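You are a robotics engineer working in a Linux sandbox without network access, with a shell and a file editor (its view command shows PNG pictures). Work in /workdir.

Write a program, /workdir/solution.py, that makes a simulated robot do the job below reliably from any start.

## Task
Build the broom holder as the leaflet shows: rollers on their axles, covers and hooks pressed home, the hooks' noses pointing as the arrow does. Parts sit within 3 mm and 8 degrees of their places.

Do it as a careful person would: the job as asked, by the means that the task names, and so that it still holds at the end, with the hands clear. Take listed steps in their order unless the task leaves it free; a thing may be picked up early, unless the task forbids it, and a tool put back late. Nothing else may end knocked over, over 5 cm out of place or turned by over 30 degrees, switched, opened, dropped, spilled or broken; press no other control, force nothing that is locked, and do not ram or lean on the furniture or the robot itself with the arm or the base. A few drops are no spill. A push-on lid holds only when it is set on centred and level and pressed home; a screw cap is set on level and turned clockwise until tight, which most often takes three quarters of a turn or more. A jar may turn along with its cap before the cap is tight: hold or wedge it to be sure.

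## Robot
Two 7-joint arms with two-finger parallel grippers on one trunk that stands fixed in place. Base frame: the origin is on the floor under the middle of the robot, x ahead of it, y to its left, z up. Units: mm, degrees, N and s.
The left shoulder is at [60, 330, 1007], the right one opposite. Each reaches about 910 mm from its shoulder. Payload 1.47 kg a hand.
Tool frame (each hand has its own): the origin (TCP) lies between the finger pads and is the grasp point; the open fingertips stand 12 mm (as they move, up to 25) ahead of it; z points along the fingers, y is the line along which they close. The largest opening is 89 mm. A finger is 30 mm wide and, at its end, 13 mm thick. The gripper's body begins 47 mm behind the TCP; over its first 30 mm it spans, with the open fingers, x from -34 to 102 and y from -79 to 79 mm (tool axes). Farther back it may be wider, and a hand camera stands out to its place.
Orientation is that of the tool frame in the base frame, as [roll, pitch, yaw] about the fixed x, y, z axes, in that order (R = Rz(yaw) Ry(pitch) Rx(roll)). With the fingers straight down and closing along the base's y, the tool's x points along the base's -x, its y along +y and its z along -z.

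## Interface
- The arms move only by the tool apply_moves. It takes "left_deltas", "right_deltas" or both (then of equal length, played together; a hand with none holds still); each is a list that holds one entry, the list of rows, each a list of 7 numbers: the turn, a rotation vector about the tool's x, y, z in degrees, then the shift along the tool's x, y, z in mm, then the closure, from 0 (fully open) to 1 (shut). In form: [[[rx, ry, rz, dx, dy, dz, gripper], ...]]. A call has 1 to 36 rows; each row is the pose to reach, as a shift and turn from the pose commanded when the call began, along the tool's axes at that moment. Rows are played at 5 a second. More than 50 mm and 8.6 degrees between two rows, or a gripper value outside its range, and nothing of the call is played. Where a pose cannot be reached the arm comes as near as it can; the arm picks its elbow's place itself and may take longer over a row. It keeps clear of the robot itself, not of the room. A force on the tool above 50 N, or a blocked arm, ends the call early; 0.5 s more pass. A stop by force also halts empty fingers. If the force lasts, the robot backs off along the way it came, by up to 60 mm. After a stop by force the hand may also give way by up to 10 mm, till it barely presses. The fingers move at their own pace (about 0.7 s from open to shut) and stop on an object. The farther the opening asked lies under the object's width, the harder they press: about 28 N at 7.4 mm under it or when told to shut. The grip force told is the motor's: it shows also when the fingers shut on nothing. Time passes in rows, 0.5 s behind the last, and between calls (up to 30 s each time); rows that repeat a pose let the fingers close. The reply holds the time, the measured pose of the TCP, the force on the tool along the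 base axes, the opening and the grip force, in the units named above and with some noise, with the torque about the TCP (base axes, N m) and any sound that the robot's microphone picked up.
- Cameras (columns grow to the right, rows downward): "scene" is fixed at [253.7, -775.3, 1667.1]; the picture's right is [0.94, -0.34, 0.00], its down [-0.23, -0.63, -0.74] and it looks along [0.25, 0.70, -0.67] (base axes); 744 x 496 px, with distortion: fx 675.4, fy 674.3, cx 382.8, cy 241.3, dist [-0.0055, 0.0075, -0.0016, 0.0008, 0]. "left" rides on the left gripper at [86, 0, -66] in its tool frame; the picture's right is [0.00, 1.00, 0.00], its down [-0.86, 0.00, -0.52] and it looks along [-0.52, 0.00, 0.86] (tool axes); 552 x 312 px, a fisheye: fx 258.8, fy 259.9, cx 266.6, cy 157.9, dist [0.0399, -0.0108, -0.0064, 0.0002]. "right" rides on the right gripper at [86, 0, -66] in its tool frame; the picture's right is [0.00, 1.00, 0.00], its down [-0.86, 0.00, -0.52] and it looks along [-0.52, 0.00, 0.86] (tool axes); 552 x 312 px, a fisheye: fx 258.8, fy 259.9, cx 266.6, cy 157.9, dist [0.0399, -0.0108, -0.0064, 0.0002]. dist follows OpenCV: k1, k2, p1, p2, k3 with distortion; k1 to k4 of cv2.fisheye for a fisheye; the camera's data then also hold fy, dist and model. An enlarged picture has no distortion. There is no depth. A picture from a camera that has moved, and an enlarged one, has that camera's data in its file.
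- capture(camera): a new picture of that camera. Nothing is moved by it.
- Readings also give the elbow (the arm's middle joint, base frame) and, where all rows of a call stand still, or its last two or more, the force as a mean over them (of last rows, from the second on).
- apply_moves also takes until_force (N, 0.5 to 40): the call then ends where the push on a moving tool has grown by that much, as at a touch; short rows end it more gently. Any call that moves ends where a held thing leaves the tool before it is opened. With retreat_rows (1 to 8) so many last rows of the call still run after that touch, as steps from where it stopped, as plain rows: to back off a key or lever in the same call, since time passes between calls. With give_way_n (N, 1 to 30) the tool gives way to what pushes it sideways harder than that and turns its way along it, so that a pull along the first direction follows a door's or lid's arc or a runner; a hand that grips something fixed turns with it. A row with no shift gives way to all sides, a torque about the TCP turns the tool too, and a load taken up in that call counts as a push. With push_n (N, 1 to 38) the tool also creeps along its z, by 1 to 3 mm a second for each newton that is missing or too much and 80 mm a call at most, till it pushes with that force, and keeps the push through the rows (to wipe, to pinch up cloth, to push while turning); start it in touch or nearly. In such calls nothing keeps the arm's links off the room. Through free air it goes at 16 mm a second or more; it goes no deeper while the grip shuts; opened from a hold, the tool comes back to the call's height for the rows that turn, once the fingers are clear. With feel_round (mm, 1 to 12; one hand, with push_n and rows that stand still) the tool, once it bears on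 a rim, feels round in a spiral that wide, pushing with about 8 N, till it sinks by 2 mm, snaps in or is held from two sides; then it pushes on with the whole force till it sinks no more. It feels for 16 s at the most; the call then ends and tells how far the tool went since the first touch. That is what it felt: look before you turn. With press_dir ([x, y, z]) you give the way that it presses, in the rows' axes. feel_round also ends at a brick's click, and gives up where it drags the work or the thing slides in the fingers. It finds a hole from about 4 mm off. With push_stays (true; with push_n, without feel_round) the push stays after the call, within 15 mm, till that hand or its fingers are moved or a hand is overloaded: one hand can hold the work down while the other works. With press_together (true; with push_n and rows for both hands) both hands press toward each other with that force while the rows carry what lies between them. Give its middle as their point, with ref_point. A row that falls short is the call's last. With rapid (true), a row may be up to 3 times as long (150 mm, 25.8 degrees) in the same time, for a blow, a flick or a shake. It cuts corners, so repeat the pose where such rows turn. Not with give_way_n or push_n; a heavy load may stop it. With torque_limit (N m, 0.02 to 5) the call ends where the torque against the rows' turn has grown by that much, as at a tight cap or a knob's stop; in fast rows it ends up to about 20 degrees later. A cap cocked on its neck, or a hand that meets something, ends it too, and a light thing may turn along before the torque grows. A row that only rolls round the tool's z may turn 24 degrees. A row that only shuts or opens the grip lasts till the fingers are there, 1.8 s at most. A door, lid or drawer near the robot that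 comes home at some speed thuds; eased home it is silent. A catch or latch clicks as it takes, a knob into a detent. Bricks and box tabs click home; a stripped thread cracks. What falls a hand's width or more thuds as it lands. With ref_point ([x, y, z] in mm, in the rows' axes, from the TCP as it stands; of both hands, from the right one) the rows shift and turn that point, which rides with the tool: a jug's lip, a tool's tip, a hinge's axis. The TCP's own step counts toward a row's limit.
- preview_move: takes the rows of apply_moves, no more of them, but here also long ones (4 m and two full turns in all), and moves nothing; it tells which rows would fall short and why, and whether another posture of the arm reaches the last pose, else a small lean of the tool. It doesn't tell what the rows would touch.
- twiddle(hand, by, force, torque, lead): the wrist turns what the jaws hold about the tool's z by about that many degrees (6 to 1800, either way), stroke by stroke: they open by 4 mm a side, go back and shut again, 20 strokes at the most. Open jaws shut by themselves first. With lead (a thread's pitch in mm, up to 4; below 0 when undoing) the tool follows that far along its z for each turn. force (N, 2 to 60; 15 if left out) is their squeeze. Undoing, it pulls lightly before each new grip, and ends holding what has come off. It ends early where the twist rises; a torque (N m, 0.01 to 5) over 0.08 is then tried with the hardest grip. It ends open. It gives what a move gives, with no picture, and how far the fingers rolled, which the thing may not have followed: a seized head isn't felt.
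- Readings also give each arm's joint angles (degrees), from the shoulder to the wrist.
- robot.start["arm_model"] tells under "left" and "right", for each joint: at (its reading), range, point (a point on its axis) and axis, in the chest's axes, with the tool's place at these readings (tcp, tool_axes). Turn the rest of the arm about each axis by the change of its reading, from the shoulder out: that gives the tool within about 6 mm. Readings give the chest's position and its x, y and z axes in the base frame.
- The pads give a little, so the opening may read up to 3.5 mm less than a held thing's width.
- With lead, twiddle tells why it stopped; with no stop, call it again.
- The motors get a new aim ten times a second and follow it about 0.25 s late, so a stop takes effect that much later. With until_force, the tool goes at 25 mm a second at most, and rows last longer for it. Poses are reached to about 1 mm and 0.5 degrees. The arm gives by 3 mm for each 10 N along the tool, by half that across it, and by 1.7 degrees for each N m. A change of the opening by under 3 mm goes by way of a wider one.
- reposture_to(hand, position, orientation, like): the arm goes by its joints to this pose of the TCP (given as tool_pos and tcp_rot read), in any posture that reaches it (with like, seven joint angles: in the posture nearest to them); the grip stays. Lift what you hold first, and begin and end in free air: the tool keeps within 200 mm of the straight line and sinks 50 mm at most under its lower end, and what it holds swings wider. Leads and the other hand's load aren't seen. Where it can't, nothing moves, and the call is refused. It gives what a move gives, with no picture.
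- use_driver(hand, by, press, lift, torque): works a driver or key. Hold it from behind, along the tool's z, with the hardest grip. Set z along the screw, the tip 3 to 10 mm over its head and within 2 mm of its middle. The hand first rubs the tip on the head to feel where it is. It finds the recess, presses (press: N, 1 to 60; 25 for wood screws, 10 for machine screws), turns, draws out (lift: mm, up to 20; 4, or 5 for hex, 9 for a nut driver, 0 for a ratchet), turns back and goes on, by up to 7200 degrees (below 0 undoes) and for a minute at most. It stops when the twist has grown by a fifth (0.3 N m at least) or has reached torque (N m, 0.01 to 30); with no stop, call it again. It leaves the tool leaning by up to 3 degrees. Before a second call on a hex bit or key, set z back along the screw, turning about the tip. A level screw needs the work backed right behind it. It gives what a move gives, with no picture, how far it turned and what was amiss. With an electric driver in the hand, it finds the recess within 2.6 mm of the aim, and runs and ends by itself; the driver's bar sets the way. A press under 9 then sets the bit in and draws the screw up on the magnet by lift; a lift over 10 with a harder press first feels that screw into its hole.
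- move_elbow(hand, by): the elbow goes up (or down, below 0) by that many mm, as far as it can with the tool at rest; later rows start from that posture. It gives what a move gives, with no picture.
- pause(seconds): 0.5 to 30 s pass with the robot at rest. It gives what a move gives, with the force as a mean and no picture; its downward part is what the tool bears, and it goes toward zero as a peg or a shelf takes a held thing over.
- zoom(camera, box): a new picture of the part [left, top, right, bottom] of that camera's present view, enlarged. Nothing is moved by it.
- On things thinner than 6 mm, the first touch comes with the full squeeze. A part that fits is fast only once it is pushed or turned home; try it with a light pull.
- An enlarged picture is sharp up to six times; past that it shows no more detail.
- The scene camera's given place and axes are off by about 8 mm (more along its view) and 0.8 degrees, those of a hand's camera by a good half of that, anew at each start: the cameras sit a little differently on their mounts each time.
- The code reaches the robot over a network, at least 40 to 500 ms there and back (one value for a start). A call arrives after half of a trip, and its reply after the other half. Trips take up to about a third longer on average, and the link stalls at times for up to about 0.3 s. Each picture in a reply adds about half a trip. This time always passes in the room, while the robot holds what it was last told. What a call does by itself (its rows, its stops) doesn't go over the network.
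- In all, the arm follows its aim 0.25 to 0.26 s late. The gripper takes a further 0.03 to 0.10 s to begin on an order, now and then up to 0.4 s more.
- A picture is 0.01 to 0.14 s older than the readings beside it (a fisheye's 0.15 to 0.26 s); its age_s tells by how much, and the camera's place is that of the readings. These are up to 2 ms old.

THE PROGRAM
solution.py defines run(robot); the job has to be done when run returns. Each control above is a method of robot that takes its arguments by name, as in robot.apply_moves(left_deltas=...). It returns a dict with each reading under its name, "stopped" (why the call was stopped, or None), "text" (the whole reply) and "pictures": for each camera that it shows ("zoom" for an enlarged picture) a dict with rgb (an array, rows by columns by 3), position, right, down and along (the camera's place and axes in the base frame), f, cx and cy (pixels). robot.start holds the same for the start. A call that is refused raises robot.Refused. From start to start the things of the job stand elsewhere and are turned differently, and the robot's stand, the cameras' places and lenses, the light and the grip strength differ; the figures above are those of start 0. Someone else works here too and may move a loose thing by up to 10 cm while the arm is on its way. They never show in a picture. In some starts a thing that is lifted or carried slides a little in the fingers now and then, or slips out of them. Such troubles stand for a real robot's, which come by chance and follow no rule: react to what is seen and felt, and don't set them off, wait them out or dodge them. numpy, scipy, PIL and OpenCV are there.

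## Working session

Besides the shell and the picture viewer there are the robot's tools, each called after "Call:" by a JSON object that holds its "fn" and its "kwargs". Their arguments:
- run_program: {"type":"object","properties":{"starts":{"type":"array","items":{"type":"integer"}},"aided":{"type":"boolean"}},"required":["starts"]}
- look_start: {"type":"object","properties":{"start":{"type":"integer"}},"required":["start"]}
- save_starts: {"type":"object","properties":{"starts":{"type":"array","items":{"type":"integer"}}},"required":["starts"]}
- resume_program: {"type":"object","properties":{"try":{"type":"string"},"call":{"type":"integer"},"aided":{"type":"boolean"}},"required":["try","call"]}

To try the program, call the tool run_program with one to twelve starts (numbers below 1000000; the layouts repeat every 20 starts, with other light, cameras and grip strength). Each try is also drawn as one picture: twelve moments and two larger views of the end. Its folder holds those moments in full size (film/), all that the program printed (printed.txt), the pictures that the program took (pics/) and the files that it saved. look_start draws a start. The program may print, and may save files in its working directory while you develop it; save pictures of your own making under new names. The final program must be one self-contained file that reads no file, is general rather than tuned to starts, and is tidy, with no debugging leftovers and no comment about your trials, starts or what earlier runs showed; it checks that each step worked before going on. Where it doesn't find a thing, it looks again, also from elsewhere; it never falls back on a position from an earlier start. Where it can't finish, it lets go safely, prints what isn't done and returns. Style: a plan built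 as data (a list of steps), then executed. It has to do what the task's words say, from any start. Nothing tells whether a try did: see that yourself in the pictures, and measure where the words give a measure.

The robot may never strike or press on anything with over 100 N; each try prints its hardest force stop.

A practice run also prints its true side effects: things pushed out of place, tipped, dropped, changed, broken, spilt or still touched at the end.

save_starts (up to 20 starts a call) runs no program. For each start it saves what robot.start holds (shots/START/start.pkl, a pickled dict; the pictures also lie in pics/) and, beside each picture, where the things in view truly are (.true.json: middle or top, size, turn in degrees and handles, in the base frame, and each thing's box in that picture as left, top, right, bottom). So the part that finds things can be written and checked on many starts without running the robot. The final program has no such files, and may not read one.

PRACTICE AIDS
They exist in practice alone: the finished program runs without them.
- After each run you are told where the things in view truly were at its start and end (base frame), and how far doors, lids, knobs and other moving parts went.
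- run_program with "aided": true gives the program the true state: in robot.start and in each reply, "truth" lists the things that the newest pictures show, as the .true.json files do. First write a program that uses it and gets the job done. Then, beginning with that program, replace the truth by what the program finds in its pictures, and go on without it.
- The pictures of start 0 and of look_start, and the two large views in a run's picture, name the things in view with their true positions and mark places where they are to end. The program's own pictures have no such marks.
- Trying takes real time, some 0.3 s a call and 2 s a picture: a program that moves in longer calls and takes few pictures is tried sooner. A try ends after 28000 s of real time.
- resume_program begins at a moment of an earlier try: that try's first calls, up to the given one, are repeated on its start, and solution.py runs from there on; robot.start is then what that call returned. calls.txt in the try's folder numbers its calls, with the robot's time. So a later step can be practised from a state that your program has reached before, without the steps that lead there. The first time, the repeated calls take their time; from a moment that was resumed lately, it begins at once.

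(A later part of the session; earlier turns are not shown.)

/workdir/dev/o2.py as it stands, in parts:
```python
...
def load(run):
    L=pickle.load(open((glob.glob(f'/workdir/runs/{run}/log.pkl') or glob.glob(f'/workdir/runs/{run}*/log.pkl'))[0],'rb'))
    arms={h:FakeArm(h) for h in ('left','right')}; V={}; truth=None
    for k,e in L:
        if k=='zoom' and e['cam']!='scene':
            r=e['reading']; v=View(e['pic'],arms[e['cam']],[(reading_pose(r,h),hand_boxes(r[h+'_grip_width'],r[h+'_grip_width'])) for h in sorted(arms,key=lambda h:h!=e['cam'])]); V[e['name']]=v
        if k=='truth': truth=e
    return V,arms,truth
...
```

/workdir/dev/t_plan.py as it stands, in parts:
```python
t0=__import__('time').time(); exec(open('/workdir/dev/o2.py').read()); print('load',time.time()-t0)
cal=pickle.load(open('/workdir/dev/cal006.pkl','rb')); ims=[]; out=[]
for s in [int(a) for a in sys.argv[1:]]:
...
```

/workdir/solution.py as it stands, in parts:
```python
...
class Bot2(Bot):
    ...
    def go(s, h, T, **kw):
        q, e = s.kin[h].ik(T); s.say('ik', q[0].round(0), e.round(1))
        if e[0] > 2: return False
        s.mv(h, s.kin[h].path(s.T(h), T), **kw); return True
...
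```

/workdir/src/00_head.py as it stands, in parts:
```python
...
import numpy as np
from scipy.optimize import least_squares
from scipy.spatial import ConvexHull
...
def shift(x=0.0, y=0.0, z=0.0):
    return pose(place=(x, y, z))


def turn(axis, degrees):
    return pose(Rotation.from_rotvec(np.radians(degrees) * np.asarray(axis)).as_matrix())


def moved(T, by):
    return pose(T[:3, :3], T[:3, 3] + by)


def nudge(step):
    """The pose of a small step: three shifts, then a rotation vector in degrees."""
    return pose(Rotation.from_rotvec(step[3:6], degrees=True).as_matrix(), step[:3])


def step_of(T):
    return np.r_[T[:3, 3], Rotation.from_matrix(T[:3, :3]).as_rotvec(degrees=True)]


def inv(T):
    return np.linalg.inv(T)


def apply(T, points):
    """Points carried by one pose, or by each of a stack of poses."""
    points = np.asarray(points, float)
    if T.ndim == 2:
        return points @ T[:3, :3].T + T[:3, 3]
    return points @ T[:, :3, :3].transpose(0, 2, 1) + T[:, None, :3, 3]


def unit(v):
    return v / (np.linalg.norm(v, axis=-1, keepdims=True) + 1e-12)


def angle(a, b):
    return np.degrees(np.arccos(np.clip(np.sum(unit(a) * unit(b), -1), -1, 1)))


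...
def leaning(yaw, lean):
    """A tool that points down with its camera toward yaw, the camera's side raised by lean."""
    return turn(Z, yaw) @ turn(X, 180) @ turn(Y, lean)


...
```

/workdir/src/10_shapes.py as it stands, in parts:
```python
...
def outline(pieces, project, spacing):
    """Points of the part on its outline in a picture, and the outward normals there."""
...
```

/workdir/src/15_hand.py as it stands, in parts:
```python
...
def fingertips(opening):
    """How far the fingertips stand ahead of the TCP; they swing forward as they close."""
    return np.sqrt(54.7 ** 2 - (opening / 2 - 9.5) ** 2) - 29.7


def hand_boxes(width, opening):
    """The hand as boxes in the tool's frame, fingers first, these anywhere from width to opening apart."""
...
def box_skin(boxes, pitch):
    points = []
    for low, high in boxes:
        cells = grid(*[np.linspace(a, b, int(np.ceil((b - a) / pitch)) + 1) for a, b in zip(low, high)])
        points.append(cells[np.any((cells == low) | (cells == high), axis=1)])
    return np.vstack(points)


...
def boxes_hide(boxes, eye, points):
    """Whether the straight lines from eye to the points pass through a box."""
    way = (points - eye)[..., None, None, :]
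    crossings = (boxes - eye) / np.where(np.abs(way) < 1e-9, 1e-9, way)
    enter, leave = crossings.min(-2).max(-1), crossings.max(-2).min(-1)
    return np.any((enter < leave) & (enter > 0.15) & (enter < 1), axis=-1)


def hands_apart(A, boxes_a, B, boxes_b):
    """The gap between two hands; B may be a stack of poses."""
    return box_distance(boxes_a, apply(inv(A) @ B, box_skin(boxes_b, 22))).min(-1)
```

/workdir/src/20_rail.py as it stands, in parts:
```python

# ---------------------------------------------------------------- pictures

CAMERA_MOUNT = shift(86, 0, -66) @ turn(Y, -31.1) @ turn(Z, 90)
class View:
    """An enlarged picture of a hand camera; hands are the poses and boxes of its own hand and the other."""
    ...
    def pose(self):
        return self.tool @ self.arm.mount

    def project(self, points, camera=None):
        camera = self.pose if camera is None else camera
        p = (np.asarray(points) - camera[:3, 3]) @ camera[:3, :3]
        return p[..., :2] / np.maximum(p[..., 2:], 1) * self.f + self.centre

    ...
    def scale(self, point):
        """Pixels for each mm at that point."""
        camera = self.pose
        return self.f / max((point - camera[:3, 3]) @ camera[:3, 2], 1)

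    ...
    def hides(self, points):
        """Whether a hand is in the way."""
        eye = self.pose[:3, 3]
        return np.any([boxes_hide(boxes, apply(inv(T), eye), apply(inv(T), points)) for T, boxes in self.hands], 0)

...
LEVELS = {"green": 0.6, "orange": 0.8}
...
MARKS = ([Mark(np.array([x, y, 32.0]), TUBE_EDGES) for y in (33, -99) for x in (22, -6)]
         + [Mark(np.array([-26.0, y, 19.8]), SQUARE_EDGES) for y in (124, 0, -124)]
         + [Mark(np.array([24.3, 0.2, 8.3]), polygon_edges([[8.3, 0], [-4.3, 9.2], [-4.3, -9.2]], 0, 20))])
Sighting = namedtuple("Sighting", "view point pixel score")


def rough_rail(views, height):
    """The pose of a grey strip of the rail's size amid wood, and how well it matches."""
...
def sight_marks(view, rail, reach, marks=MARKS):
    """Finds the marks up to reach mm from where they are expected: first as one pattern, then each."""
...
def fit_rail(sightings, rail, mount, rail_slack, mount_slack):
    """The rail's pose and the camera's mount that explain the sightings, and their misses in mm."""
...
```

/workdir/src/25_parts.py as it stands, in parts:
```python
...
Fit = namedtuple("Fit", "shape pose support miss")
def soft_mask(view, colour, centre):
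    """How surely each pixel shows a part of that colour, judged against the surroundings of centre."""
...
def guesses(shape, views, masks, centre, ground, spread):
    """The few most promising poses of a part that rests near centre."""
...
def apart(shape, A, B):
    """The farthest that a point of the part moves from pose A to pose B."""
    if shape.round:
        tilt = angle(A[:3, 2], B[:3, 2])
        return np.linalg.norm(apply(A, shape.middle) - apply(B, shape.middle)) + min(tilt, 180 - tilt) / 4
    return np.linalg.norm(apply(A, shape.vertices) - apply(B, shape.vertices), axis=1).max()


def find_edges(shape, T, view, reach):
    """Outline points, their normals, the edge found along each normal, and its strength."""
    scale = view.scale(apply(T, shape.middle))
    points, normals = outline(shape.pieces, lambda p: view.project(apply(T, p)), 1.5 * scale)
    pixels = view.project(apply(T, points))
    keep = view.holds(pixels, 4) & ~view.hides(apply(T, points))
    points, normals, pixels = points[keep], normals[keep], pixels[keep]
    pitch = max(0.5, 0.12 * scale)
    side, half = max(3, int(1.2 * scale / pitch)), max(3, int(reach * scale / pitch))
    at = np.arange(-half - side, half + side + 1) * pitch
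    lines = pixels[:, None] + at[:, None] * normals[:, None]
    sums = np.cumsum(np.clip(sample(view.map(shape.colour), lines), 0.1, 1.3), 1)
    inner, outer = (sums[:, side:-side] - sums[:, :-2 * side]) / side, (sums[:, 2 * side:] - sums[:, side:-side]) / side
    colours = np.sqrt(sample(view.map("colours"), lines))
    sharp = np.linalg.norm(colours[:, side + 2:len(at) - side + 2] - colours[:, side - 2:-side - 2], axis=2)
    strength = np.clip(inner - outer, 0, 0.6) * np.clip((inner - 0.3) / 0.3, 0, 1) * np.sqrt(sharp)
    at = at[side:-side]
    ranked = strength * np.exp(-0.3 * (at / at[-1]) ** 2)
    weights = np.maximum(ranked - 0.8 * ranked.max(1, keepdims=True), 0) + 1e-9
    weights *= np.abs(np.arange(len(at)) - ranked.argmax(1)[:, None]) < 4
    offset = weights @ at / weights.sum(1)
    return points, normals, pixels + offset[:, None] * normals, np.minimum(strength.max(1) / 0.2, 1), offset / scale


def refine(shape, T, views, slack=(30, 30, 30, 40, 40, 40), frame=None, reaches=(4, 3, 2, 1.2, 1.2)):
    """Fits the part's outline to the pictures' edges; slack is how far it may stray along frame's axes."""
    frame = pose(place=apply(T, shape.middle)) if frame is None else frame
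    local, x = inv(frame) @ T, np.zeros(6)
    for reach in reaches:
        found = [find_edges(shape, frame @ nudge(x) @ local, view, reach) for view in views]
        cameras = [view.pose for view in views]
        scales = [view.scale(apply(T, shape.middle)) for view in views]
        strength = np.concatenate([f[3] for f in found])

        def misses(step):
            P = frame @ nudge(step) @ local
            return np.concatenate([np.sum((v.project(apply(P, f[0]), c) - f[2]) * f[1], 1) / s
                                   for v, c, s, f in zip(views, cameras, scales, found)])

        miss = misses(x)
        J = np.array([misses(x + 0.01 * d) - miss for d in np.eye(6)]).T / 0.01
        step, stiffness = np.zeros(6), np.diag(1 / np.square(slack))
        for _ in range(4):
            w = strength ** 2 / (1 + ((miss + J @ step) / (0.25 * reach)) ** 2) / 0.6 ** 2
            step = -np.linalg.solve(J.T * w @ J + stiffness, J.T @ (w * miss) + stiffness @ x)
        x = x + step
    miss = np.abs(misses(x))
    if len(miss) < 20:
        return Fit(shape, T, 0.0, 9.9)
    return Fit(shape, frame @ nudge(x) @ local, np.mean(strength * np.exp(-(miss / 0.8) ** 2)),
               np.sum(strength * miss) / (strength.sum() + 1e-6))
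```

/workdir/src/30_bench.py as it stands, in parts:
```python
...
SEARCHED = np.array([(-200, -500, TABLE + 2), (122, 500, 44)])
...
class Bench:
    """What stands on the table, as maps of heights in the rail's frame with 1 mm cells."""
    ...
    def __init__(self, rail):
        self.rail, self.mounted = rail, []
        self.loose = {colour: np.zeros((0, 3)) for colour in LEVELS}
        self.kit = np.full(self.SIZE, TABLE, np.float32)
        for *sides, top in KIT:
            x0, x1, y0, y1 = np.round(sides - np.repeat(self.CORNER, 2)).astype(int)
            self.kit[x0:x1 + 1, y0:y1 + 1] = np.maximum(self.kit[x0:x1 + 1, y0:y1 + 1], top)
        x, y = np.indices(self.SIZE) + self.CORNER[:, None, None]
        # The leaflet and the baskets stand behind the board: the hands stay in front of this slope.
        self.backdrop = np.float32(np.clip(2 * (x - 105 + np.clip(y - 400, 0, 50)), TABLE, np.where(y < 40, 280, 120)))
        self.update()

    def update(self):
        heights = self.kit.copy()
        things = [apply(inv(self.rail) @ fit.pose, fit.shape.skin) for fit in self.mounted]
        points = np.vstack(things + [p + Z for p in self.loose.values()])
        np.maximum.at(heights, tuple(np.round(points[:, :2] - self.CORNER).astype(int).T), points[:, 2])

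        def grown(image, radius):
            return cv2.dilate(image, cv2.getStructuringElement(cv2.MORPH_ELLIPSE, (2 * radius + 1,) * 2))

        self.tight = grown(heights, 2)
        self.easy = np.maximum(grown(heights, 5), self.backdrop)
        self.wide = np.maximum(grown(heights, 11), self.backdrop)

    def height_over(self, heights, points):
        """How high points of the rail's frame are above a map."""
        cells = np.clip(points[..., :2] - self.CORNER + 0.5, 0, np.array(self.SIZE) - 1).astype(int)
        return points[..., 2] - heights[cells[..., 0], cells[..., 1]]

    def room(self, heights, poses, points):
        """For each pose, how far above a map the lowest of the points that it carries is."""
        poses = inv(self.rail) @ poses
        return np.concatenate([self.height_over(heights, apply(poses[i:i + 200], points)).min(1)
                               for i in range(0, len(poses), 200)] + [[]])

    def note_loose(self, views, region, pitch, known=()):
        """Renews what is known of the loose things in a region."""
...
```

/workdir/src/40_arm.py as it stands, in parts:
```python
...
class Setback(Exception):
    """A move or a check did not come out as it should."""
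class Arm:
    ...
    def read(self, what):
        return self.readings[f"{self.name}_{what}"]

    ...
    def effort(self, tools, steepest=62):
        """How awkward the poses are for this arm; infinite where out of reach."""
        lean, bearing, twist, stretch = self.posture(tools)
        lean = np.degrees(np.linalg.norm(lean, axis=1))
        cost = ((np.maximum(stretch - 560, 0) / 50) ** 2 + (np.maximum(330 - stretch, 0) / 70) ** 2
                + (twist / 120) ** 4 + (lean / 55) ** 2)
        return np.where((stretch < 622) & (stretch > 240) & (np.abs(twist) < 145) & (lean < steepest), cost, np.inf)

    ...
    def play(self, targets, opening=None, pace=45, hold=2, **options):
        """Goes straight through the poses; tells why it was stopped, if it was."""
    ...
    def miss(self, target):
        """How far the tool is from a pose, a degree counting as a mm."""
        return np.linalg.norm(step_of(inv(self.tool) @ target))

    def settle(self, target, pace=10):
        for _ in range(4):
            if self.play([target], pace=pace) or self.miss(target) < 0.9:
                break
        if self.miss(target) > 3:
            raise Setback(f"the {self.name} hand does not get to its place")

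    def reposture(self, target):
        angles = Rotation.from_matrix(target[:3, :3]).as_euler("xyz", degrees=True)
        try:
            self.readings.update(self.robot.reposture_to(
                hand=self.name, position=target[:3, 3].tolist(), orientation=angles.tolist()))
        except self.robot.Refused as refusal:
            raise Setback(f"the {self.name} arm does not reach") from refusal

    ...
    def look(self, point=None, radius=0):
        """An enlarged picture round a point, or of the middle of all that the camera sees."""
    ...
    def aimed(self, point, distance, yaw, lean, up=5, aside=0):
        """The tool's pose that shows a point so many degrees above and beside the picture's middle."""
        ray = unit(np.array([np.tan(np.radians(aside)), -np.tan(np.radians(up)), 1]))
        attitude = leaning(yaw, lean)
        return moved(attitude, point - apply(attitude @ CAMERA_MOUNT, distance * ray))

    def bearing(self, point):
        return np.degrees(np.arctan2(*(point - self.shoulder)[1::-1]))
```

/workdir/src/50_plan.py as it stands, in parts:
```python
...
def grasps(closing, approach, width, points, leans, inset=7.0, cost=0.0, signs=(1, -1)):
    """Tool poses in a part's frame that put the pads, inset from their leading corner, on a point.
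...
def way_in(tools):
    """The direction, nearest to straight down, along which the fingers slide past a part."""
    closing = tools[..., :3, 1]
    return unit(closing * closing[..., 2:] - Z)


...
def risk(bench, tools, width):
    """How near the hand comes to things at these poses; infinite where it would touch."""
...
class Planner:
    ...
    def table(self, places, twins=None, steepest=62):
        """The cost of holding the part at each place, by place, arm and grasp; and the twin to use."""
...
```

```bash
cd /workdir; cat > src/60_job.py <<'E'


# ---------------------------------------------------------------- the job

Step = namedtuple("Step", "what kind seat")
PLAN = [Step("the left roller on its axle", ROLLERS, (8, 53.5, 8)),
        Step("the right roller on its axle", ROLLERS, (8, -78.5, 8)),
        Step("the left cover pressed home", COVERS, (8, 33, 32)),
        Step("the right cover pressed home", COVERS, (8, -99, 32)),
        Step("the left hook pressed home", HOOKS, (-26, 124, 10)),
        Step("the middle hook pressed home", HOOKS, (-26, 0, 10)),
        Step("the right hook pressed home", HOOKS, (-26, -124, 10))]

# Yaw (to the arm's own side), lean, distance and sideways offset of the views that calibrate a camera.
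RAIL_VIEWS = [(-30, 10, 280, 30), (-90, 30, 250, 0), (-50, 45, 200, 0), (-20, 60, 230, -30),
              (20, 31, 260, 60), (45, 35, 250, 50)]


def middle_of(fit):
    return apply(fit.pose, fit.shape.middle)


def around(point, reach):
    """The region above the table round a point of the rail's frame."""
    return np.clip([point - [reach, reach, 99], point + [reach, reach, 99]], *SEARCHED)


class Job:
    def __init__(self, robot):
        readings = dict(robot.start, lenses=robot.start["pictures"])
        self.arms = left, right = [Arm(robot, readings, name) for name in ("left", "right")]
        left.other, right.other = right, left
        self.bench = None

    # ------------------------------------------------------------ moving

    def travel(self, arm, target, opening=None):
        """Takes a hand to a pose, above the things on the table and round the other hand."""
        boxes = hand_boxes(*sorted((arm.opening, arm.opening if opening is None else opening)))
        points, others = box_skin(boxes, 16), arm.other.boxes
        if arm.load:
            points = np.vstack([points, apply(arm.load.pose, arm.load.shape.vertices)])
        if arm.other.load:
            held = apply(arm.other.load.pose, arm.other.load.shape.vertices)
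            others = np.concatenate([others, [(held.min(0), held.max(0))]])
        best = (-1, None)
        for back in (0, 50, 100, 160):
            way = arm.way(arm.tool @ shift(z=-back), target @ shift(z=-back), 12)
            if self.bench:
                heights = way[:, 2, 3] + np.maximum(18 - self.bench.room(self.bench.wide, way, points), 0)
                heights = maximum_filter1d(heights, 5) if np.any(heights > way[:, 2, 3]) else heights
                way[:, 2, 3] = np.minimum(np.maximum.accumulate(heights), np.maximum.accumulate(heights[::-1])[::-1])
            gap = hands_apart(arm.other.tool, others, way[::2], boxes).min()
            if gap > best[0]:
                best = (gap, way)
            if gap > 22:
                break
        way = best[1]
        waypoints = [T for T in (way[0], *way[3:-1:3], way[-1]) if min(arm.miss(T), np.abs(T - target).max() * 99) > 2]
        stopped = arm.play(waypoints + [target], opening, pace=45)
        self.check_load(arm)
        if stopped and "force" in stopped:
            raise Setback(f"the {arm.name} hand met something")
        if arm.miss(target) > 6:
            note("travel fell short", arm.name, arm.miss(target), stopped)  #dev
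            arm.play([moved(arm.tool, 70 * Z)])
            arm.reposture(moved(target, 70 * Z))
            arm.settle(target, 30)
            self.check_load(arm)

    def park(self, arm):
        if arm.miss(arm.parking) > 30:
            self.travel(arm, arm.parking, None if arm.load else FULL_OPENING)

    @staticmethod
    def check_load(arm):
        if arm.load and arm.opening < 3:
            arm.load = None
            raise Setback("the part is not in the fingers")

    # ------------------------------------------------------------ looking

    def overview(self, arm, centre):
        """Wide pictures of the arm's half of the table."""
        self.park(arm.other)
        views = []
        for y, x in ((390, 0), (240, -50), (80, 0)):
            point = centre + [0, y * arm.side, 0]
            self.travel(arm, arm.aimed(point, 330, 0, 40 - x / 5, 0), FULL_OPENING)
            views.append(arm.look())
        return views

    def calibrate(self, arm, guess):
        """Finds the rail's marks from several sides, and with them the camera's place on the hand."""
        self.park(arm.other)
        views, sightings, rail = [], [], guess
        for yaw, lean, distance, aside in RAIL_VIEWS:
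            point = guess[:3, 3] + [0, aside * arm.side, 16]
            tools = np.array([arm.aimed(point, distance, yaw * arm.side, lean + more) for more in (0, 12, 24)])
            usable = np.flatnonzero(np.isfinite(arm.effort(tools, 66)))
            if not len(usable):
                continue
            self.travel(arm, tools[usable[0]], FULL_OPENING)
            views.append(arm.look(guess[:3, 3] + 16 * Z, 140))
            if len(views) == 1:
                guess = rail = max((guess, guess @ turn(Z, 180)),
                                   key=lambda T: sum(s.score for s in sight_marks(views[0], T, 16)))
            sightings += sight_marks(views[-1], rail, (16, 10, 10, 4, 4, 4)[len(views) - 1])
            if len(sightings) >= 4:
                rail, arm.mount, _ = fit_rail(sightings, guess, CAMERA_MOUNT, RAIL_SLACK, MOUNT_SLACK)
        sightings = [s for view in views for s in sight_marks(view, rail, 2)]
        if len(sightings) < 20:
            arm.mount = CAMERA_MOUNT
            raise Setback("the rail's marks are not found")
        rail, arm.mount, _ = fit_rail(sightings, guess, CAMERA_MOUNT, RAIL_SLACK, MOUNT_SLACK)
        return rail, sightings

    def find_rail(self, centre):
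        views = [view for arm in self.arms for view in self.overview(arm, centre)]
        guess, match = rough_rail(views, centre[2])
        if match < 0.5:
            raise Setback("the rail is not found")
        self.bench = Bench(guess)
        (first, second), sightings = zip(*[self.calibrate(arm, guess) for arm in self.arms[::-1]])
        rail = first @ nudge(step_of(inv(first) @ second) / 2)
        for arm, seen in zip(self.arms[::-1], sightings):
            _, arm.mount, misses = fit_rail(seen, rail, CAMERA_MOUNT, [0.1, 0.1, 0.1, 0.03, 0.03, 0.1], MOUNT_SLACK)
            note("mount", arm.name, step_of(inv(CAMERA_MOUNT) @ arm.mount), len(seen), np.percentile(misses, [50, 90]))  #dev
        self.bench = Bench(rail)
        self.bench.note_loose(views, SEARCHED, 3)
        note("rail", step_of(rail), [(c, [(p.round(), int(a)) for p, a in self.bench.spots(c)]) for c in LEVELS])  #dev

    def survey(self):
        centre = apply(self.bench.rail, [-40, 0, 0]) + np.r_[np.random.default_rng().uniform(-25, 25, 2), 0]
        self.bench.note_loose([view for arm in self.arms for view in self.overview(arm, centre)], SEARCHED, 3)

    def views_of(self, arm, points, count, radius, earlier=()):
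        """Pictures of the points from directions that differ from each other and from the earlier views."""
        middle, other = points.mean(0), arm.other
        tools = np.array([arm.aimed(middle, distance, arm.bearing(middle) + yaw, lean, up, aside)
                          for distance, yaw, lean, (up, aside) in itertools.product(
                              (200, 260), range(-90, 91, 30), (0, 20, 40, 60), ((5, 0), (14, -30), (14, 30), (20, 0)))])
        cost = arm.effort(tools)
        tools, cost = tools[np.isfinite(cost)], cost[np.isfinite(cost)]
        boxes = hand_boxes(FULL_OPENING, FULL_OPENING)
        usable = ((self.bench.room(self.bench.wide, tools, box_skin(boxes, 16)) > 18)
                  & (hands_apart(other.tool, other.boxes, tools, boxes) > 45))
        tools, cost = tools[usable], cost[usable]
        if not len(tools):
            return []
        eyes = (tools @ arm.mount)[:, :3, 3]
        local = apply(inv(other.tool), points)
        hidden = [np.mean(boxes_hide(other.boxes, apply(inv(other.tool), eye), local) | self.bench.hides(eye, points))
                  for eye in eyes]
        cost = cost / 2 + 6 * np.array(hidden) + np.linalg.norm(eyes - middle, axis=1) / 120
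        views = []
        for _ in range(count):
            spread = np.min([np.full(len(eyes), 60.0)] + [angle(eyes - middle, view.pose[:3, 3] - middle)
                                                          for view in (*earlier, *views)], 0)
            turning = np.degrees(Rotation.from_matrix(inv(arm.tool)[:3, :3] @ tools[:, :3, :3]).magnitude())
            self.travel(arm, tools[np.argmin(cost - spread / 12 + turning / 100)], FULL_OPENING)
            views.append(arm.look(middle, radius))
        return views

    def register(self, views):
        """Shifts each picture so that the rail's marks in it lie where they should."""
        rail = self.bench.rail
        for view in views:
            marks = [m for m in MARKS if not view.hides(apply(rail, m.point + m.edges[::9, :3])).any()
                     and not self.bench.hides(view.pose[:3, 3], apply(rail, m.point + 2 * Z))]
            seen = [s for s in sight_marks(view, rail, 2.5, marks) if s.score > 1.5]
            if seen:
                offset = np.median([s.pixel - view.project(apply(rail, s.point)) for s in seen], 0)
                note("register", len(seen), offset / view.scale(rail[:3, 3]), [round(s.score, 1) for s in seen])  #dev
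                view.centre = view.centre + offset

    def identify(self, shape, views, point):
        """The best fit of a part that lies near a point."""
        bench = self.bench
        masks = [soft_mask(view, shape.colour, point) for view in views]
        ground = point[2] - bench.height_over(bench.kit, apply(inv(bench.rail), point))
        starts = guesses(shape, views, masks, point, ground, 20 if shape is HOOK else 10)
        if shape.round:
            starts += [moved(T, apply(starts[0], shape.middle) - apply(T, shape.middle)) for T in ROLLERS.rests]
        elif shape is COVER:
            starts += [T @ shift(z=5) @ turn(Y, 180) @ shift(z=-5) for T in starts]

        def merit(fit):
            sunk = -bench.height_over(bench.floor, apply(inv(bench.rail) @ fit.pose, shape.vertices)).min()
            return fit.support - np.clip((sunk - 3) / 15, 0, 0.4) - 0.12 * (shape is COVER and fit.pose[2, 2] < 0)

        return max((refine(shape, T, views, bench) for T in starts), key=merit)

    def examine(self, shape, spot):
        """Looks closely at a spot of the rail's frame; gives the part that lies there, if any."""
        bench, point = self.bench, apply(self.bench.rail, spot)
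        arm = min(self.arms, key=lambda a: np.linalg.norm(a.shoulder - point) - 60 * (a.miss(a.parking) > 30))
        self.park(arm.other)
        views, fit = [], None
        for count in (3, 2):
            views += self.views_of(arm, point + 12 * np.vstack([X, Y, -X, -Y]), count, 65, views)
            bench.note_loose(views, around(spot, 55), 2)
            near = [p for p, _ in bench.spots(shape.colour) if np.linalg.norm((p - spot)[:2]) < 45]
            if not near:
                return None
            point = apply(bench.rail, min(near, key=lambda p: np.linalg.norm(p - spot)))
            fit = self.identify(shape, views, point)
            note("examine", shape.name, point, show(fit), truth(fit))  #dev
            keep("examine", views, fit)  #dev
            if fit.support > 0.72:
                break
        if fit.support < 0.55:
            return None
        bench.note_loose(views, around(apply(inv(bench.rail), middle_of(fit)), 45), 2, [fit])
        return fit

    def measure_load(self, arm, at_rail):
        """Finds how the part sits in the fingers, with both hands' cameras."""
        shape, place = arm.load.shape, arm.tool @ arm.load.pose
        views = [arm.look(apply(place, shape.middle), 45)]
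        views += self.views_of(arm.other, apply(place, shape.skin[::40]), 2, 60, views)
        if at_rail:
            self.register(views)
        self.check_load(arm)
        frame = pose(arm.tool[:3, :3], apply(place, shape.middle))
        fit = refine(shape, place, views, self.bench, (6, 2, 6, 5, 15, 5), frame, (6, 4, 3, 2, 1.2, 1.2))
        note("load", len(views), show(fit), "change", step_of(inv(frame) @ fit.pose @ inv(place) @ frame), truth(fit))  #dev
        keep("load", views, fit)  #dev
        if fit.support < 0.5:
            raise Setback("the part is not seen well in the fingers")
        arm.load = fit._replace(pose=inv(arm.tool) @ fit.pose)

    # ------------------------------------------------------------ handling

    def take(self, arm, fit, grasp, way):
        """Comes in along a direction, makes sure that the part is still there, and grips it."""
        self.travel(arm, moved(fit.pose @ grasp.tool, -42 * way), grasp.width + SPARE)
        view = arm.look(middle_of(fit), 45)
        again = refine(fit.shape, fit.pose, [view], self.bench, (0.4, 0.4, 0.4, 0.4, 0.4, 0.4), reaches=(3, 2, 1.2))
        note("take", show(again), "moved", apart(fit.shape, fit.pose, again.pose))  #dev
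        keep("take", [view], again)  #dev
        if again.support < 0.4:
            raise Setback("the part is no longer where it was")
        tool = again.pose @ grasp.tool
        arm.settle(moved(tool, -26 * way))
        if not arm.play([tool], pace=5, until_force=6) and arm.miss(tool) > 1.2:
            arm.play([tool], until_force=6)
        if arm.miss(tool) > 3.5:
            arm.play([moved(tool, -42 * way)], pace=15)
            raise Setback("the fingers meet something")
        arm.grip(0)
        arm.load = again._replace(pose=inv(arm.tool) @ again.pose)
        arm.load.pose[1, 3] -= (inv(grasp.tool) - arm.load.pose)[1, 3] * -1
        note("gripped", arm.opening, grasp.width)  #dev
        if not -5 < arm.opening - grasp.width < 3:
            arm.load = None
            arm.grip(min(grasp.width + SPARE + 6, FULL_OPENING))
            arm.play([moved(tool, -42 * way)], pace=15)
            raise Setback("the fingers do not close on the part as they should")

    def release(self, arm, way):
        """Opens the fingers a little and draws them off the part."""
        arm.grip(arm.opening + SPARE)
        arm.load = None
        arm.play([moved(arm.tool, -40 * way)], pace=15)

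    def hand_over(self, giver, meeting, grasp):
        self.travel(giver, meeting @ inv(giver.load.pose))
        self.measure_load(giver, False)
        fit = giver.load._replace(pose=giver.tool @ giver.load.pose)
        self.take(giver.other, fit, grasp, (fit.pose @ grasp.tool)[:3, 2])
        self.release(giver, giver.tool[:3, 2])
        self.check_load(giver.other)
        self.park(giver)

    def lay_down(self, arm, rest):
        """Sets the part on the board and gives the spot."""
        tool = rest @ inv(arm.load.pose)
        self.travel(arm, moved(tool, 15 * Z))
        arm.play([moved(tool, -6 * Z)], pace=3, until_force=3)
        spot = apply(inv(self.bench.rail) @ arm.tool @ arm.load.pose, arm.load.shape.middle)
        self.release(arm, way_in(arm.tool))
        return spot

    def put_in(self, arm, kind, seat, end):
        """Lines the part up over its seat, lowers it to end, and lets go."""
        up = seat[:3, 2]
        entry = moved(end, up * (kind.entry - (end - seat)[:3, 3] @ up))
        self.travel(arm, moved(entry, 14 * up) @ inv(arm.load.pose))
        self.measure_load(arm, True)
        grip = inv(arm.load.pose)
        arm.settle(moved(entry, 3 * up) @ grip)
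        arm.play([moved(end, -2 * up) @ grip], pace=2.5, until_force=8)
        short = (arm.tool @ arm.load.pose - seat)[:3, 3]
        note("put_in", short)  #dev
        if kind.press:  #dev
            for force in (16, 30):  #dev
                arm.play([moved(arm.tool, -12 * up)], pace=1.5, until_force=force)  #dev
                note("pushed", force, (arm.tool @ arm.load.pose - seat)[:3, 3], arm.read("force"))  #dev
        self.release(arm, way_in(arm.tool))

    def press_home(self, kind, seat):
        """Presses on the part with the corner of the shut fingers."""
        point = apply(seat, kind.press)
        tools = np.array([moved(T, point - apply(T, [-13.5, 0, fingertips(0)])) for T in
                          [leaning(yaw, lean) for yaw in range(-90, 91, 30) for lean in (12, 25, 38)]])
        if kind is HOOKS:
            tools = tools[tools[:, :3, 0] @ seat[:3, 0] > 0.7]
        cost = np.array([arm.effort(tools) - (arm.miss(arm.parking) > 30) for arm in self.arms])
        a, i = np.unravel_index((cost + risk(self.bench, tools, 0)).argmin(), cost.shape)
        arm, tool = self.arms[a], tools[i]
        self.park(arm.other)
        self.travel(arm, moved(tool, 25 * Z), 0)
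        arm.settle(moved(tool, 14 * Z))
        for force in (5, 30):
            arm.play([moved(tool, -14 * Z)], pace=2, until_force=force)
            note("pressed", force, (arm.tool - tool)[:3, 3], arm.read("force"))  #dev
        arm.play([moved(tool, 25 * Z)], pace=15)

    def check_seat(self, kind, seat):
        """The part as it is seen on its seat."""
        point = apply(seat, kind.shape.middle)
        arm = min(self.arms, key=lambda a: np.linalg.norm(a.shoulder - point) - 150 * (a.miss(a.parking) > 30))
        self.park(arm.other)
        views = self.views_of(arm, apply(seat, kind.shape.skin[::40]), 3, 60)
        self.register(views)
        fit = refine(kind.shape, moved(seat, Z), views, self.bench, (3, 3, 8, 10, 10, 10), reaches=(6, 4, 3, 2, 1.2, 1.2))
        note("seat", show(fit), step_of(inv(seat) @ fit.pose), truth(fit))  #dev
        keep("seat", views, fit)  #dev
        return fit

    # ------------------------------------------------------------ one step of the plan

    def carry_out(self, step):
        kind, bench = step.kind, self.bench
        seat = bench.rail @ shift(*step.seat)
        spots = [s for s in bench.spots(kind.shape.colour) if kind is not COVERS or s[1] > 1400]
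        spot = max(spots, key=lambda s: s[0][1])[0]
        for _ in range(4):
            fit = self.examine(kind.shape, spot)
            route = Planner(bench, self.arms, kind).route(fit.pose, seat, 0)
            note("route", route and (round(route.cost, 1), route.first.arm.name, route.first.grasp, route.meeting is not None, route.last.arm.name, route.last.grasp, route.seated, step_of(inv(bench.rail) @ route.end)))  #dev
            arm, grasp = route.first.arm, kind.grasps[route.first.grasp]
            self.park(arm.other)
            self.take(arm, fit._replace(pose=route.pick), grasp, way_in(route.pick @ grasp.tool))
            arm.play([moved(arm.tool, 30 * Z)], pace=15)
            self.check_load(arm)
            if route.meeting is not None:
                self.hand_over(arm, route.meeting, kind.grasps[route.last.grasp])
            if route.seated:
                break
            spot = self.lay_down(arm, route.end)
        self.put_in(route.last.arm, kind, seat, route.end)
        self.check_seat(kind, seat)  #dev
        if kind.press:
            self.press_home(kind, seat)
            self.check_seat(kind, seat)
        bench.mounted.append(Fit(kind.shape, seat, 1, 0))
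        bench.update()


def run(robot):
    job = Job(robot)
    job.find_rail(np.array([610.0, 0, 760]))
    for step in PLAN:
        note("=====", step.what)  #dev
        job.carry_out(step)
    for arm in job.arms:
        job.park(arm)
E
python - <<'E'
s=open('/workdir/src/00_head.py').read()
s=s.replace("from scipy.optimize","from scipy.ndimage import maximum_filter1d\nfrom scipy.optimize")
open('/workdir/src/00_head.py','w').write(s)
s=open('/workdir/src/20_rail.py').read()
s=s.replace('''Sighting = namedtuple("Sighting", "view point pixel score")
''','''Sighting = namedtuple("Sighting", "view point pixel score")
RAIL_SLACK, MOUNT_SLACK = (30, 30, 30, 0.1, 0.1, 10), (4, 4, 4, 0.4, 0.4, 0.4)
''')
open('/workdir/src/20_rail.py','w').write(s)
s=open('/workdir/src/25_parts.py').read()
s=s.replace("def find_edges(shape, T, view, reach):","def find_edges(shape, T, view, bench, reach):")
s=s.replace("~view.hides(apply(T, points))","~view.hides(apply(T, points)) & ~bench.hides(view.pose[:3, 3], apply(T, points))")
s=s.replace("def refine(shape, T, views, slack","def refine(shape, T, views, bench, slack").replace("@ local, view, reach)","@ local, view, bench, reach)")
open('/workdir/src/25_parts.py','w').write(s)
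s=open('/workdir/src/30_bench.py').read()
s=s.replace('''        x, y = np.indices(self.SIZE)''','''        self.floor = cv2.erode(np.minimum(self.kit, 0), np.ones((9, 9)))
        x, y = np.indices(self.SIZE)''')
s=s.replace('''        heights = self.kit.copy()
        things = [apply(inv(self.rail) @ fit.pose, fit.shape.skin) for fit in self.mounted]
        points = np.vstack(things + [p + Z for p in self.loose.values()])
        np.maximum.at(heights, tuple(np.round(points[:, :2] - self.CORNER).astype(int).T), points[:, 2])

        def grown(image, radius):
            return cv2.dilate(image, cv2.getStructuringElement(cv2.MORPH_ELLIPSE, (2 * radius + 1,) * 2))

''','''        def stamped(image, things):
            image, points = image.copy(), np.vstack([np.zeros((0, 3)), *things])
            np.maximum.at(image, tuple(np.round(points[:, :2] - self.CORNER).astype(int).T), points[:, 2])
            return image

        def grown(image, radius):
            return cv2.dilate(image, cv2.getStructuringElement(cv2.MORPH_ELLIPSE, (2 * radius + 1,) * 2))

        built = stamped(self.kit, [apply(inv(self.rail) @ fit.pose, fit.shape.skin) for fit in self.mounted])
        self.built = cv2.morphologyEx(built, cv2.MORPH_CLOSE, np.ones((3, 3)))
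        heights = stamped(self.built, [points + Z for points in self.loose.values()])
''')
s=s.replace('''    def room(self,''','''    def hides(self, eye, points):
        """Whether the kit or a mounted part stands between an eye and the points."""
        eye, points = apply(inv(self.rail), eye), apply(inv(self.rail), points)
        rays = points[..., None, :] + unit(eye - points)[..., None, :] * np.arange(1, 60, 2.0)[:, None]
        return np.any(self.height_over(self.built, rays) < -1.5, axis=-1)

    def room(self,''')
open('/workdir/src/30_bench.py','w').write(s)
s=open('/workdir/src/60_job.py').read()
s=s.replace("        arm.load.pose[1, 3] -= (inv(grasp.tool) - arm.load.pose)[1, 3] * -1\n","        arm.load.pose[1, 3] = inv(grasp.tool)[1, 3]\n")
open('/workdir/src/60_job.py','w').write(s)
E
cat > dev/harness.py <<'E'


import pickle, time, traceback
np.set_printoptions(suppress=True, precision=1, linewidth=250, legacy='1.25')
_log = open('log.txt', 'w'); _state = {'n': 0, 'truth': [], 'k': 0, 't0': time.time()}
def note(*a): print('#', *[round(x, 2) if isinstance(x, float) else x for x in a], file=_log, flush=True)
def show(f): return f"sup {f.support:.2f} miss {f.miss:.2f} at {middle_of(f)} tilt {angle(f.pose[:3,2],Z):.0f}"
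def truth(f):
    T = [t for t in _state['truth'] if t['name'].split()[-1] == f.shape.name]
    if not T: return ''
    t = min(T, key=lambda t: np.linalg.norm(middle_of(f) - t['centre']))
    return f"| err {middle_of(f) - t['centre']} true tilt {t['tilt']}"
def keep(name, views, fit):
    _state['k'] += 1; ims = []
    for v in views:
        c3 = middle_of(fit); c = v.project(c3); k = 150 / (45 * v.scale(c3))
        M = np.array([[k, 0, 150 - k * c[0]], [0, k, 150 - k * c[1]]]); im = cv2.warpAffine(np.ascontiguousarray(v.rgb[..., ::-1]), M, (300, 300))
        P, _ = outline(fit.shape.pieces, lambda p: v.project(apply(fit.pose, p)), 1.5 * v.scale(c3)); P = apply(fit.pose, P)
        for q, h in zip(v.project(P) @ M[:, :2].T + M[:, 2], v.hides(P) | _state['job'].bench.hides(v.pose[:3, 3], P)):
            cv2.circle(im, tuple(int(a) for a in np.round(q * 8)), 6, (255, 255, 0) if h else (255, 0, 255), -1, cv2.LINE_AA, 3)
        ims.append(im)
    cv2.imwrite(f"k{_state['k']:03d}_{name}.jpg", np.hstack(ims))
    b = _state['job'].bench
    pickle.dump(dict(name=name, shape=fit.shape.name, pose=fit.pose, rail=b.rail, loose=b.loose, mounted=[(m.shape.name, m.pose) for m in b.mounted], truth=_state['truth'],
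                     views=[dict(call=v.call, f=v.f, centre=v.centre, hands=v.hands, mount=v.arm.mount) for v in views]), open(f"k{_state['k']:03d}_{name}.pkl", 'wb'))
    note('kept', _state['k'])
_View_init = View.__init__
def _vi(s, *a): _View_init(s, *a); s.call = _state['n']
View.__init__ = _vi
_Job_init = Job.__init__
def _ji(s, *a): _Job_init(s, *a); _state['job'] = s
Job.__init__ = _ji
class _Spy:
    def __init__(s, r): s._r = r; s.start = r.start; s.Refused = r.Refused
    def __getattr__(s, name):
        def call(**kw):
            r = getattr(s._r, name)(**kw); _state['n'] += 1
            if r.get('truth') and name in ('zoom', 'capture'): _state['truth'] = r['truth']
            h = 'left' if 'left_deltas' in kw else 'right' if 'right_deltas' in kw else kw.get('hand')
            if h and name != 'zoom':
                rows = kw.get(h + '_deltas', [[]])[0]
                extra = [l for l in r['text'].split('\n') if l and not l.startswith(('left_', 'right_', 'chest', 'clock', 'left joints', 'right joints'))]
                print(_state['n'], f"{time.time()-_state['t0']:.0f}s", name[:5], h[0], len(rows), {k: v for k, v in kw.items() if 'deltas' not in k} or '', 'p', r[h + '_tool_pos'], 'F', r[h + '_force'], 'w', r[h + '_grip_width'], 'q', [round(a) for a in r[h + '_joint angles']], *[e[:170] for e in extra], file=_log, flush=True)
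            return r
        return call
_run = run
def run(robot):
    try: _run(_Spy(robot))
    except Exception:
        note(traceback.format_exc()); print('FAILED', traceback.format_exc()[-300:])
E
cat > build.sh <<'E'
#!/bin/bash
# build.sh dev | final
cd /workdir
if [ "$1" = final ]; then cat src/*.py | grep -v '#dev$' > solution.py; else cat src/*.py dev/harness.py $2 > solution.py; fi
python -m py_compile solution.py && wc -l solution.py
E
chmod +x build.sh; ./build.sh dev
cat > dev/t_route.py <<'E'
exec(open('/workdir/dev/o2.py').read())
st=pickle.load(open('/workdir/shots/0/start.pkl','rb'))
class R: start=st
job=Job(R); cal=pickle.load(open('/workdir/dev/cal006.pkl','rb')); F=pickle.load(open('/tmp/f0','rb'))+pickle.load(open('/tmp/f9','rb'))
K={'roller':ROLLERS,'cover':COVERS,'hook':HOOKS}
print({k:len(v.grasps) for k,v in K.items()})
for s in [int(a) for a in sys.argv[1:]]:
    B=Bench(cal[s,'left'][0]); fs=sorted([f for f in F if f[0]==s],key=lambda f:(list(K).index(f[1]),-f[3][1,3]))
    for i,(f,step) in enumerate(zip(fs,PLAN)):
        B.loose['green']=np.vstack([np.zeros((0,3))]+[apply(inv(B.rail)@g[3],K[g[1]].shape.skin) for g in fs[i+1:]]); B.update()
        seat=B.rail@shift(*step.seat); t=time.time(); r=Planner(B,job.arms,step.kind).route(f[3],seat,0)
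        print(s,f[1],apply(inv(B.rail)@f[3],step.kind.shape.middle).round(),f[5]['tilt'],r and (round(float(r.cost),1),r.first.arm.name,int(r.first.grasp),'HAND' if r.meeting is not None else '',r.last.arm.name,int(r.last.grasp),'seat' if r.seated else 'REST',apply(inv(B.rail),r.end[:3,3]).round().tolist()),round(time.time()-t,1))
        B.mounted.append(Fit(step.kind.shape,seat,1,0))
E
python dev/t_route.py 0 2 3 6 7 8 > /tmp/o1.txt & python dev/t_route.py 9 12 13 15 17 18 > /tmp/o2.txt; wait; cat /tmp/o1.txt /tmp/o2.txt
```

```text
1414 solution.py
{'roller': 31, 'cover': 108, 'hook': 112}
0 roller [-146.  328.   11.] 0 (2.8, 'right', 3, '', 'right', 3, 'seat', [8.0, 54.0, 17.0]) 0.2
0 roller [ -3. 181.  11.] 0 (3.4, 'left', 10, '', 'left', 10, 'seat', [8.0, -78.0, 17.0]) 0.1
0 cover [-103.  402.   -5.] 17 None 7.0
0 cover [ 56. 230.   5.] 12 (3.5, 'left', 52, '', 'left', 52, 'seat', [8.0, -99.0, 32.0]) 0.0
0 hook [ -90. -221.    7.] 92 (4.2, 'right', 64, 'HAND', 'left', 14, 'seat', [-26.0, 124.0, 10.0]) 6.6
0 hook [  35. -230.    7.] 92 (10.6, 'right', 97, '', 'right', 97, 'REST', [-124.0, -7.0, 8.0]) 3.8
0 hook [  38. -273.    7.] 92 (4.8, 'right', 64, 'HAND', 'left', 15, 'seat', [-26.0, -124.0, 10.0]) 3.6
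2 roller [-66. 175.  11.] 0 (2.9, 'left', 3, '', 'left', 3, 'seat', [8.0, 54.0, 17.0]) 0.2
2 roller [ 81. 140.   3.] 32 (3.7, 'left', 4, '', 'left', 4, 'seat', [8.0, -78.0, 20.0]) 0.1
2 cover [-151.  345.    6.] 12 (1.4, 'left', 5, '', 'left', 5, 'seat', [8.0, 33.0, 35.0]) 0.0
2 cover [102. 233.   3.] 34 None 3.9
2 hook [-154.  -21.    7.] 91 (5.4, 'right', 79, 'HAND', 'left', 14, 'seat', [-26.0, 124.0, 10.0]) 3.7
2 hook [ -77. -186.    8.] 92 (5.2, 'left', 79, 'HAND', 'right', 17, 'seat', [-26.0, 0.0, 10.0]) 3.2
2 hook [  47. -295.    8.] 92 (6.9, 'right', 70, 'HAND', 'left', 15, 'seat', [-26.0, -124.0, 10.0]) 3.7
3 roller [-117.  355.   12.] 0 (2.4, 'left', 5, '', 'left', 5, 'seat', [8.0, 54.0, 17.0]) 0.2
3 roller [-104.   63.   11.] 0 (1.9, 'right', 2, '', 'right', 2, 'seat', [8.0, -78.0, 17.0]) 0.2
3 cover [  3. 385.  -0.] 28 (2.3, 'left', 86, '', 'left', 86, 'seat', [8.0, 33.0, 35.0]) 0.0
3 cover [-87. 252.   7.] 17 (1.7, 'left', 43, '', 'left', 43, 'seat', [8.0, -99.0, 32.0]) 0.0
3 hook [-128. -123.    7.] 92 (4.3, 'left', 79, 'HAND', 'right', 17, 'seat', [-26.0, 124.0, 10.0]) 4.1
3 hook [ -65. -126.    9.] 98 (9.5, 'left', 76, 'HAND', 'right', 13, 'seat', [-26.0, 0.0, 10.0]) 3.9
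3 hook [  15. -354.    7.] 92 None 3.9
6 roller [ 18. 173.  11.] 0 (2.9, 'left', 3, '', 'left', 3, 'seat', [8.0, 54.0, 17.0]) 0.1
6 roller [-144.  -35.   11.] 0 (2.0, 'right', 2, '', 'right', 2, 'seat', [8.0, -78.0, 17.0]) 0.2
6 cover [ 94. 214.  -6.] 17 None 3.6
6 cover [-116.   54.    6.] 17 (1.5, 'right', 1, '', 'right', 1, 'seat', [8.0, -99.0, 32.0]) 0.0
6 hook [-148. -121.    7.] 92 (5.5, 'left', 79, 'HAND', 'right', 16, 'seat', [-26.0, 124.0, 10.0]) 2.9
6 hook [ -65. -161.    7.] 92 (6.1, 'right', 79, 'HAND', 'left', 5, 'seat', [-26.0, 0.0, 10.0]) 3.5
6 hook [ -55. -358.    8.] 92 (7.6, 'right', 74, 'HAND', 'left', 24, 'seat', [-26.0, -124.0, 10.0]) 3.2
7 roller [ -1. 397.  -1.] 0 (2.6, 'left', 5, '', 'left', 5, 'seat', [8.0, 53.0, 17.0]) 0.2
7 roller [ 80. 216.   0.] 90 None 1.9
7 cover [-111.  398.   -6.] 17 (2.5, 'left', 49, '', 'left', 49, 'seat', [8.0, 33.0, 35.0]) 0.0
7 cover [-84. 234.   6.] 17 (2.5, 'left', 11, '', 'left', 11, 'seat', [8.0, -99.0, 32.0]) 0.0
7 hook [-129.  -10.    7.] 92 (5.0, 'right', 64, 'HAND', 'left', 18, 'seat', [-26.0, 124.0, 10.0]) 3.3
7 hook [-126. -277.    8.] 92 (4.5, 'right', 64, 'HAND', 'left', 15, 'seat', [-26.0, -0.0, 10.0]) 5.0
7 hook [  39. -322.    7.] 92 (4.7, 'right', 64, 'HAND', 'left', 15, 'seat', [-26.0, -124.0, 10.0]) 3.5
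8 roller [-99. 184.  12.] 0 (1.8, 'right', 2, '', 'right', 2, 'seat', [8.0, 54.0, 17.0]) 0.2
8 roller [ 83. 140.   6.] 90 (7.7, 'left', 22, '', 'left', 22, 'seat', [8.0, -78.0, 13.0]) 2.0
8 cover [-70. 396.  -5.] 17 (6.7, 'left', 60, '', 'left', 60, 'REST', [-90.0, 74.0, 9.0]) 3.8
8 cover [-154.  372.    1.] 28 (2.8, 'left', 86, '', 'left', 86, 'seat', [8.0, -99.0, 35.0]) 0.0
8 hook [-162.  -66.    4.] 68 (6.2, 'left', 92, 'HAND', 'right', 23, 'seat', [-26.0, 124.0, 10.0]) 3.2
8 hook [  41. -245.    6.] 92 (4.8, 'right', 64, 'HAND', 'left', 15, 'seat', [-26.0, 0.0, 10.0]) 3.4
8 hook [ -82. -399.   -5.] 92 (6.1, 'right', 38, 'HAND', 'left', 23, 'seat', [-26.0, -124.0, 10.0]) 3.1
{'roller': 31, 'cover': 108, 'hook': 112}
9 roller [-105.  385.    3.] 29 (4.0, 'left', 11, '', 'left', 11, 'seat', [8.0, 53.0, 20.0]) 0.1
9 roller [-106.  276.   10.] 0 (4.5, 'right', 11, '', 'right', 11, 'seat', [8.0, -78.0, 20.0]) 1.4
9 cover [-106.  120.    5.] 17 None 5.8
9 cover [-156.  -23.    1.] 27 (5.1, 'right', 92, '', 'right', 92, 'seat', [8.0, -99.0, 32.0]) 2.6
9 hook [-82. -70.   7.] 92 (7.1, 'right', 79, 'HAND', 'left', 17, 'seat', [-26.0, 124.0, 10.0]) 7.2
9 hook [ -71. -372.    6.] 90 (6.6, 'right', 64, 'HAND', 'left', 17, 'seat', [-26.0, -0.0, 10.0]) 3.0
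9 hook [  44. -386.   -2.] 53 None 2.8
12 roller [-60. 277.  11.] 0 (2.8, 'left', 3, '', 'left', 3, 'seat', [8.0, 53.0, 17.0]) 0.1
12 roller [-56. 173.  11.] 0 (2.9, 'left', 3, '', 'left', 3, 'seat', [8.0, -79.0, 17.0]) 0.1
12 cover [ 55. 383.  -1.] 5 (1.5, 'left', 38, '', 'left', 38, 'seat', [8.0, 33.0, 35.0]) 0.0
12 cover [ 89. 119.  -1.] 4 None 3.6
12 hook [-72. -60.   9.] 97 (6.9, 'right', 75, 'HAND', 'left', 23, 'seat', [-26.0, 124.0, 10.0]) 3.6
12 hook [-110. -315.    7.] 92 (5.6, 'right', 79, 'HAND', 'left', 15, 'seat', [-26.0, -0.0, 10.0]) 3.1
12 hook [ -56. -378.   13.] 0 (0.2, 'right', 15, '', 'right', 15, 'seat', [-26.0, -124.0, 10.0]) 0.0
13 roller [-25. 388.  -2.] 0 (3.3, 'left', 10, '', 'left', 10, 'seat', [8.0, 54.0, 17.0]) 0.2
13 roller [-143.  223.   11.] 0 (2.0, 'right', 2, '', 'right', 2, 'seat', [8.0, -78.0, 17.0]) 0.2
13 cover [-157.  316.    1.] 39 (3.4, 'right', 47, '', 'right', 47, 'seat', [8.0, 33.0, 35.0]) 0.0
13 cover [ 50. 174.   6.] 17 (5.0, 'left', 45, '', 'left', 45, 'seat', [8.0, -99.0, 32.0]) 3.6
13 hook [-110. -126.    8.] 92 (9.9, 'right', 97, '', 'right', 97, 'REST', [-124.0, 73.0, 8.0]) 4.0
13 hook [-144. -149.    7.] 92 (4.4, 'right', 64, 'HAND', 'left', 15, 'seat', [-26.0, 0.0, 10.0]) 3.3
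13 hook [  58. -165.    7.] 92 (6.0, 'right', 64, 'HAND', 'left', 17, 'seat', [-26.0, -124.0, 10.0]) 3.3
15 roller [-106.  287.   10.] 0 (4.4, 'left', 11, '', 'left', 11, 'seat', [8.0, 54.0, 20.0]) 0.9
15 roller [-77. -10.  11.] 0 (3.7, 'right', 2, '', 'right', 2, 'seat', [8.0, -79.0, 17.0]) 0.1
15 cover [-150.  355.    2.] 25 None 2.8
15 cover [-131.   54.    6.] 17 (2.8, 'right', 2, '', 'right', 2, 'seat', [8.0, -99.0, 32.0]) 0.0
15 hook [ -67. -214.    7.] 92 None 2.7
15 hook [ -76. -297.    7.] 92 (5.7, 'right', 64, 'HAND', 'left', 17, 'seat', [-26.0, 0.0, 10.0]) 2.8
15 hook [  40. -316.    7.] 68 None 2.8
17 roller [-124.  253.   11.] 0 (1.8, 'left', 6, '', 'left', 6, 'seat', [8.0, 54.0, 17.0]) 0.2
17 roller [-128.   38.   11.] 0 (1.8, 'right', 2, '', 'right', 2, 'seat', [8.0, -78.0, 17.0]) 0.2
17 cover [-92. 323.   6.] 17 (1.1, 'left', 39, '', 'left', 39, 'seat', [8.0, 33.0, 32.0]) 0.0
17 cover [ 82. 299.   8.] 5 (4.6, 'left', 16, '', 'left', 16, 'REST', [-110.0, -254.0, 9.0]) 5.0
17 hook [-125. -116.    7.] 92 (4.8, 'left', 64, 'HAND', 'right', 16, 'seat', [-26.0, 124.0, 10.0]) 3.9
17 hook [ -69. -174.    6.] 92 (4.3, 'left', 79, 'HAND', 'right', 15, 'seat', [-26.0, 0.0, 10.0]) 5.1
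17 hook [ -66. -341.    7.] 92 (4.8, 'right', 79, 'HAND', 'left', 16, 'seat', [-26.0, -124.0, 10.0]) 5.0
18 roller [-67. 273.  10.] 0 (2.9, 'left', 3, '', 'left', 3, 'seat', [8.0, 54.0, 17.0]) 0.1
18 roller [-101.  -37.   11.] 0 (2.8, 'right', 2, '', 'right', 2, 'seat', [8.0, -78.0, 17.0]) 0.2
18 cover [ 47. 206.   6.] 18 (5.9, 'left', 30, '', 'left', 30, 'seat', [8.0, 33.0, 35.0]) 3.3
18 cover [-147.   55.    4.] 26 (5.5, 'right', 85, '', 'right', 85, 'seat', [8.0, -99.0, 35.0]) 4.0
18 hook [-136. -184.    7.] 92 (5.5, 'right', 64, 'HAND', 'left', 15, 'seat', [-26.0, 124.0, 10.0]) 2.9
18 hook [-102. -259.    7.] 92 (5.1, 'right', 64, 'HAND', 'left', 15, 'seat', [-26.0, 0.0, 10.0]) 3.0
18 hook [ -93. -325.    7.] 92 (5.3, 'right', 64, 'HAND', 'left', 15, 'seat', [-26.0, -124.0, 10.0]) 2.7
```

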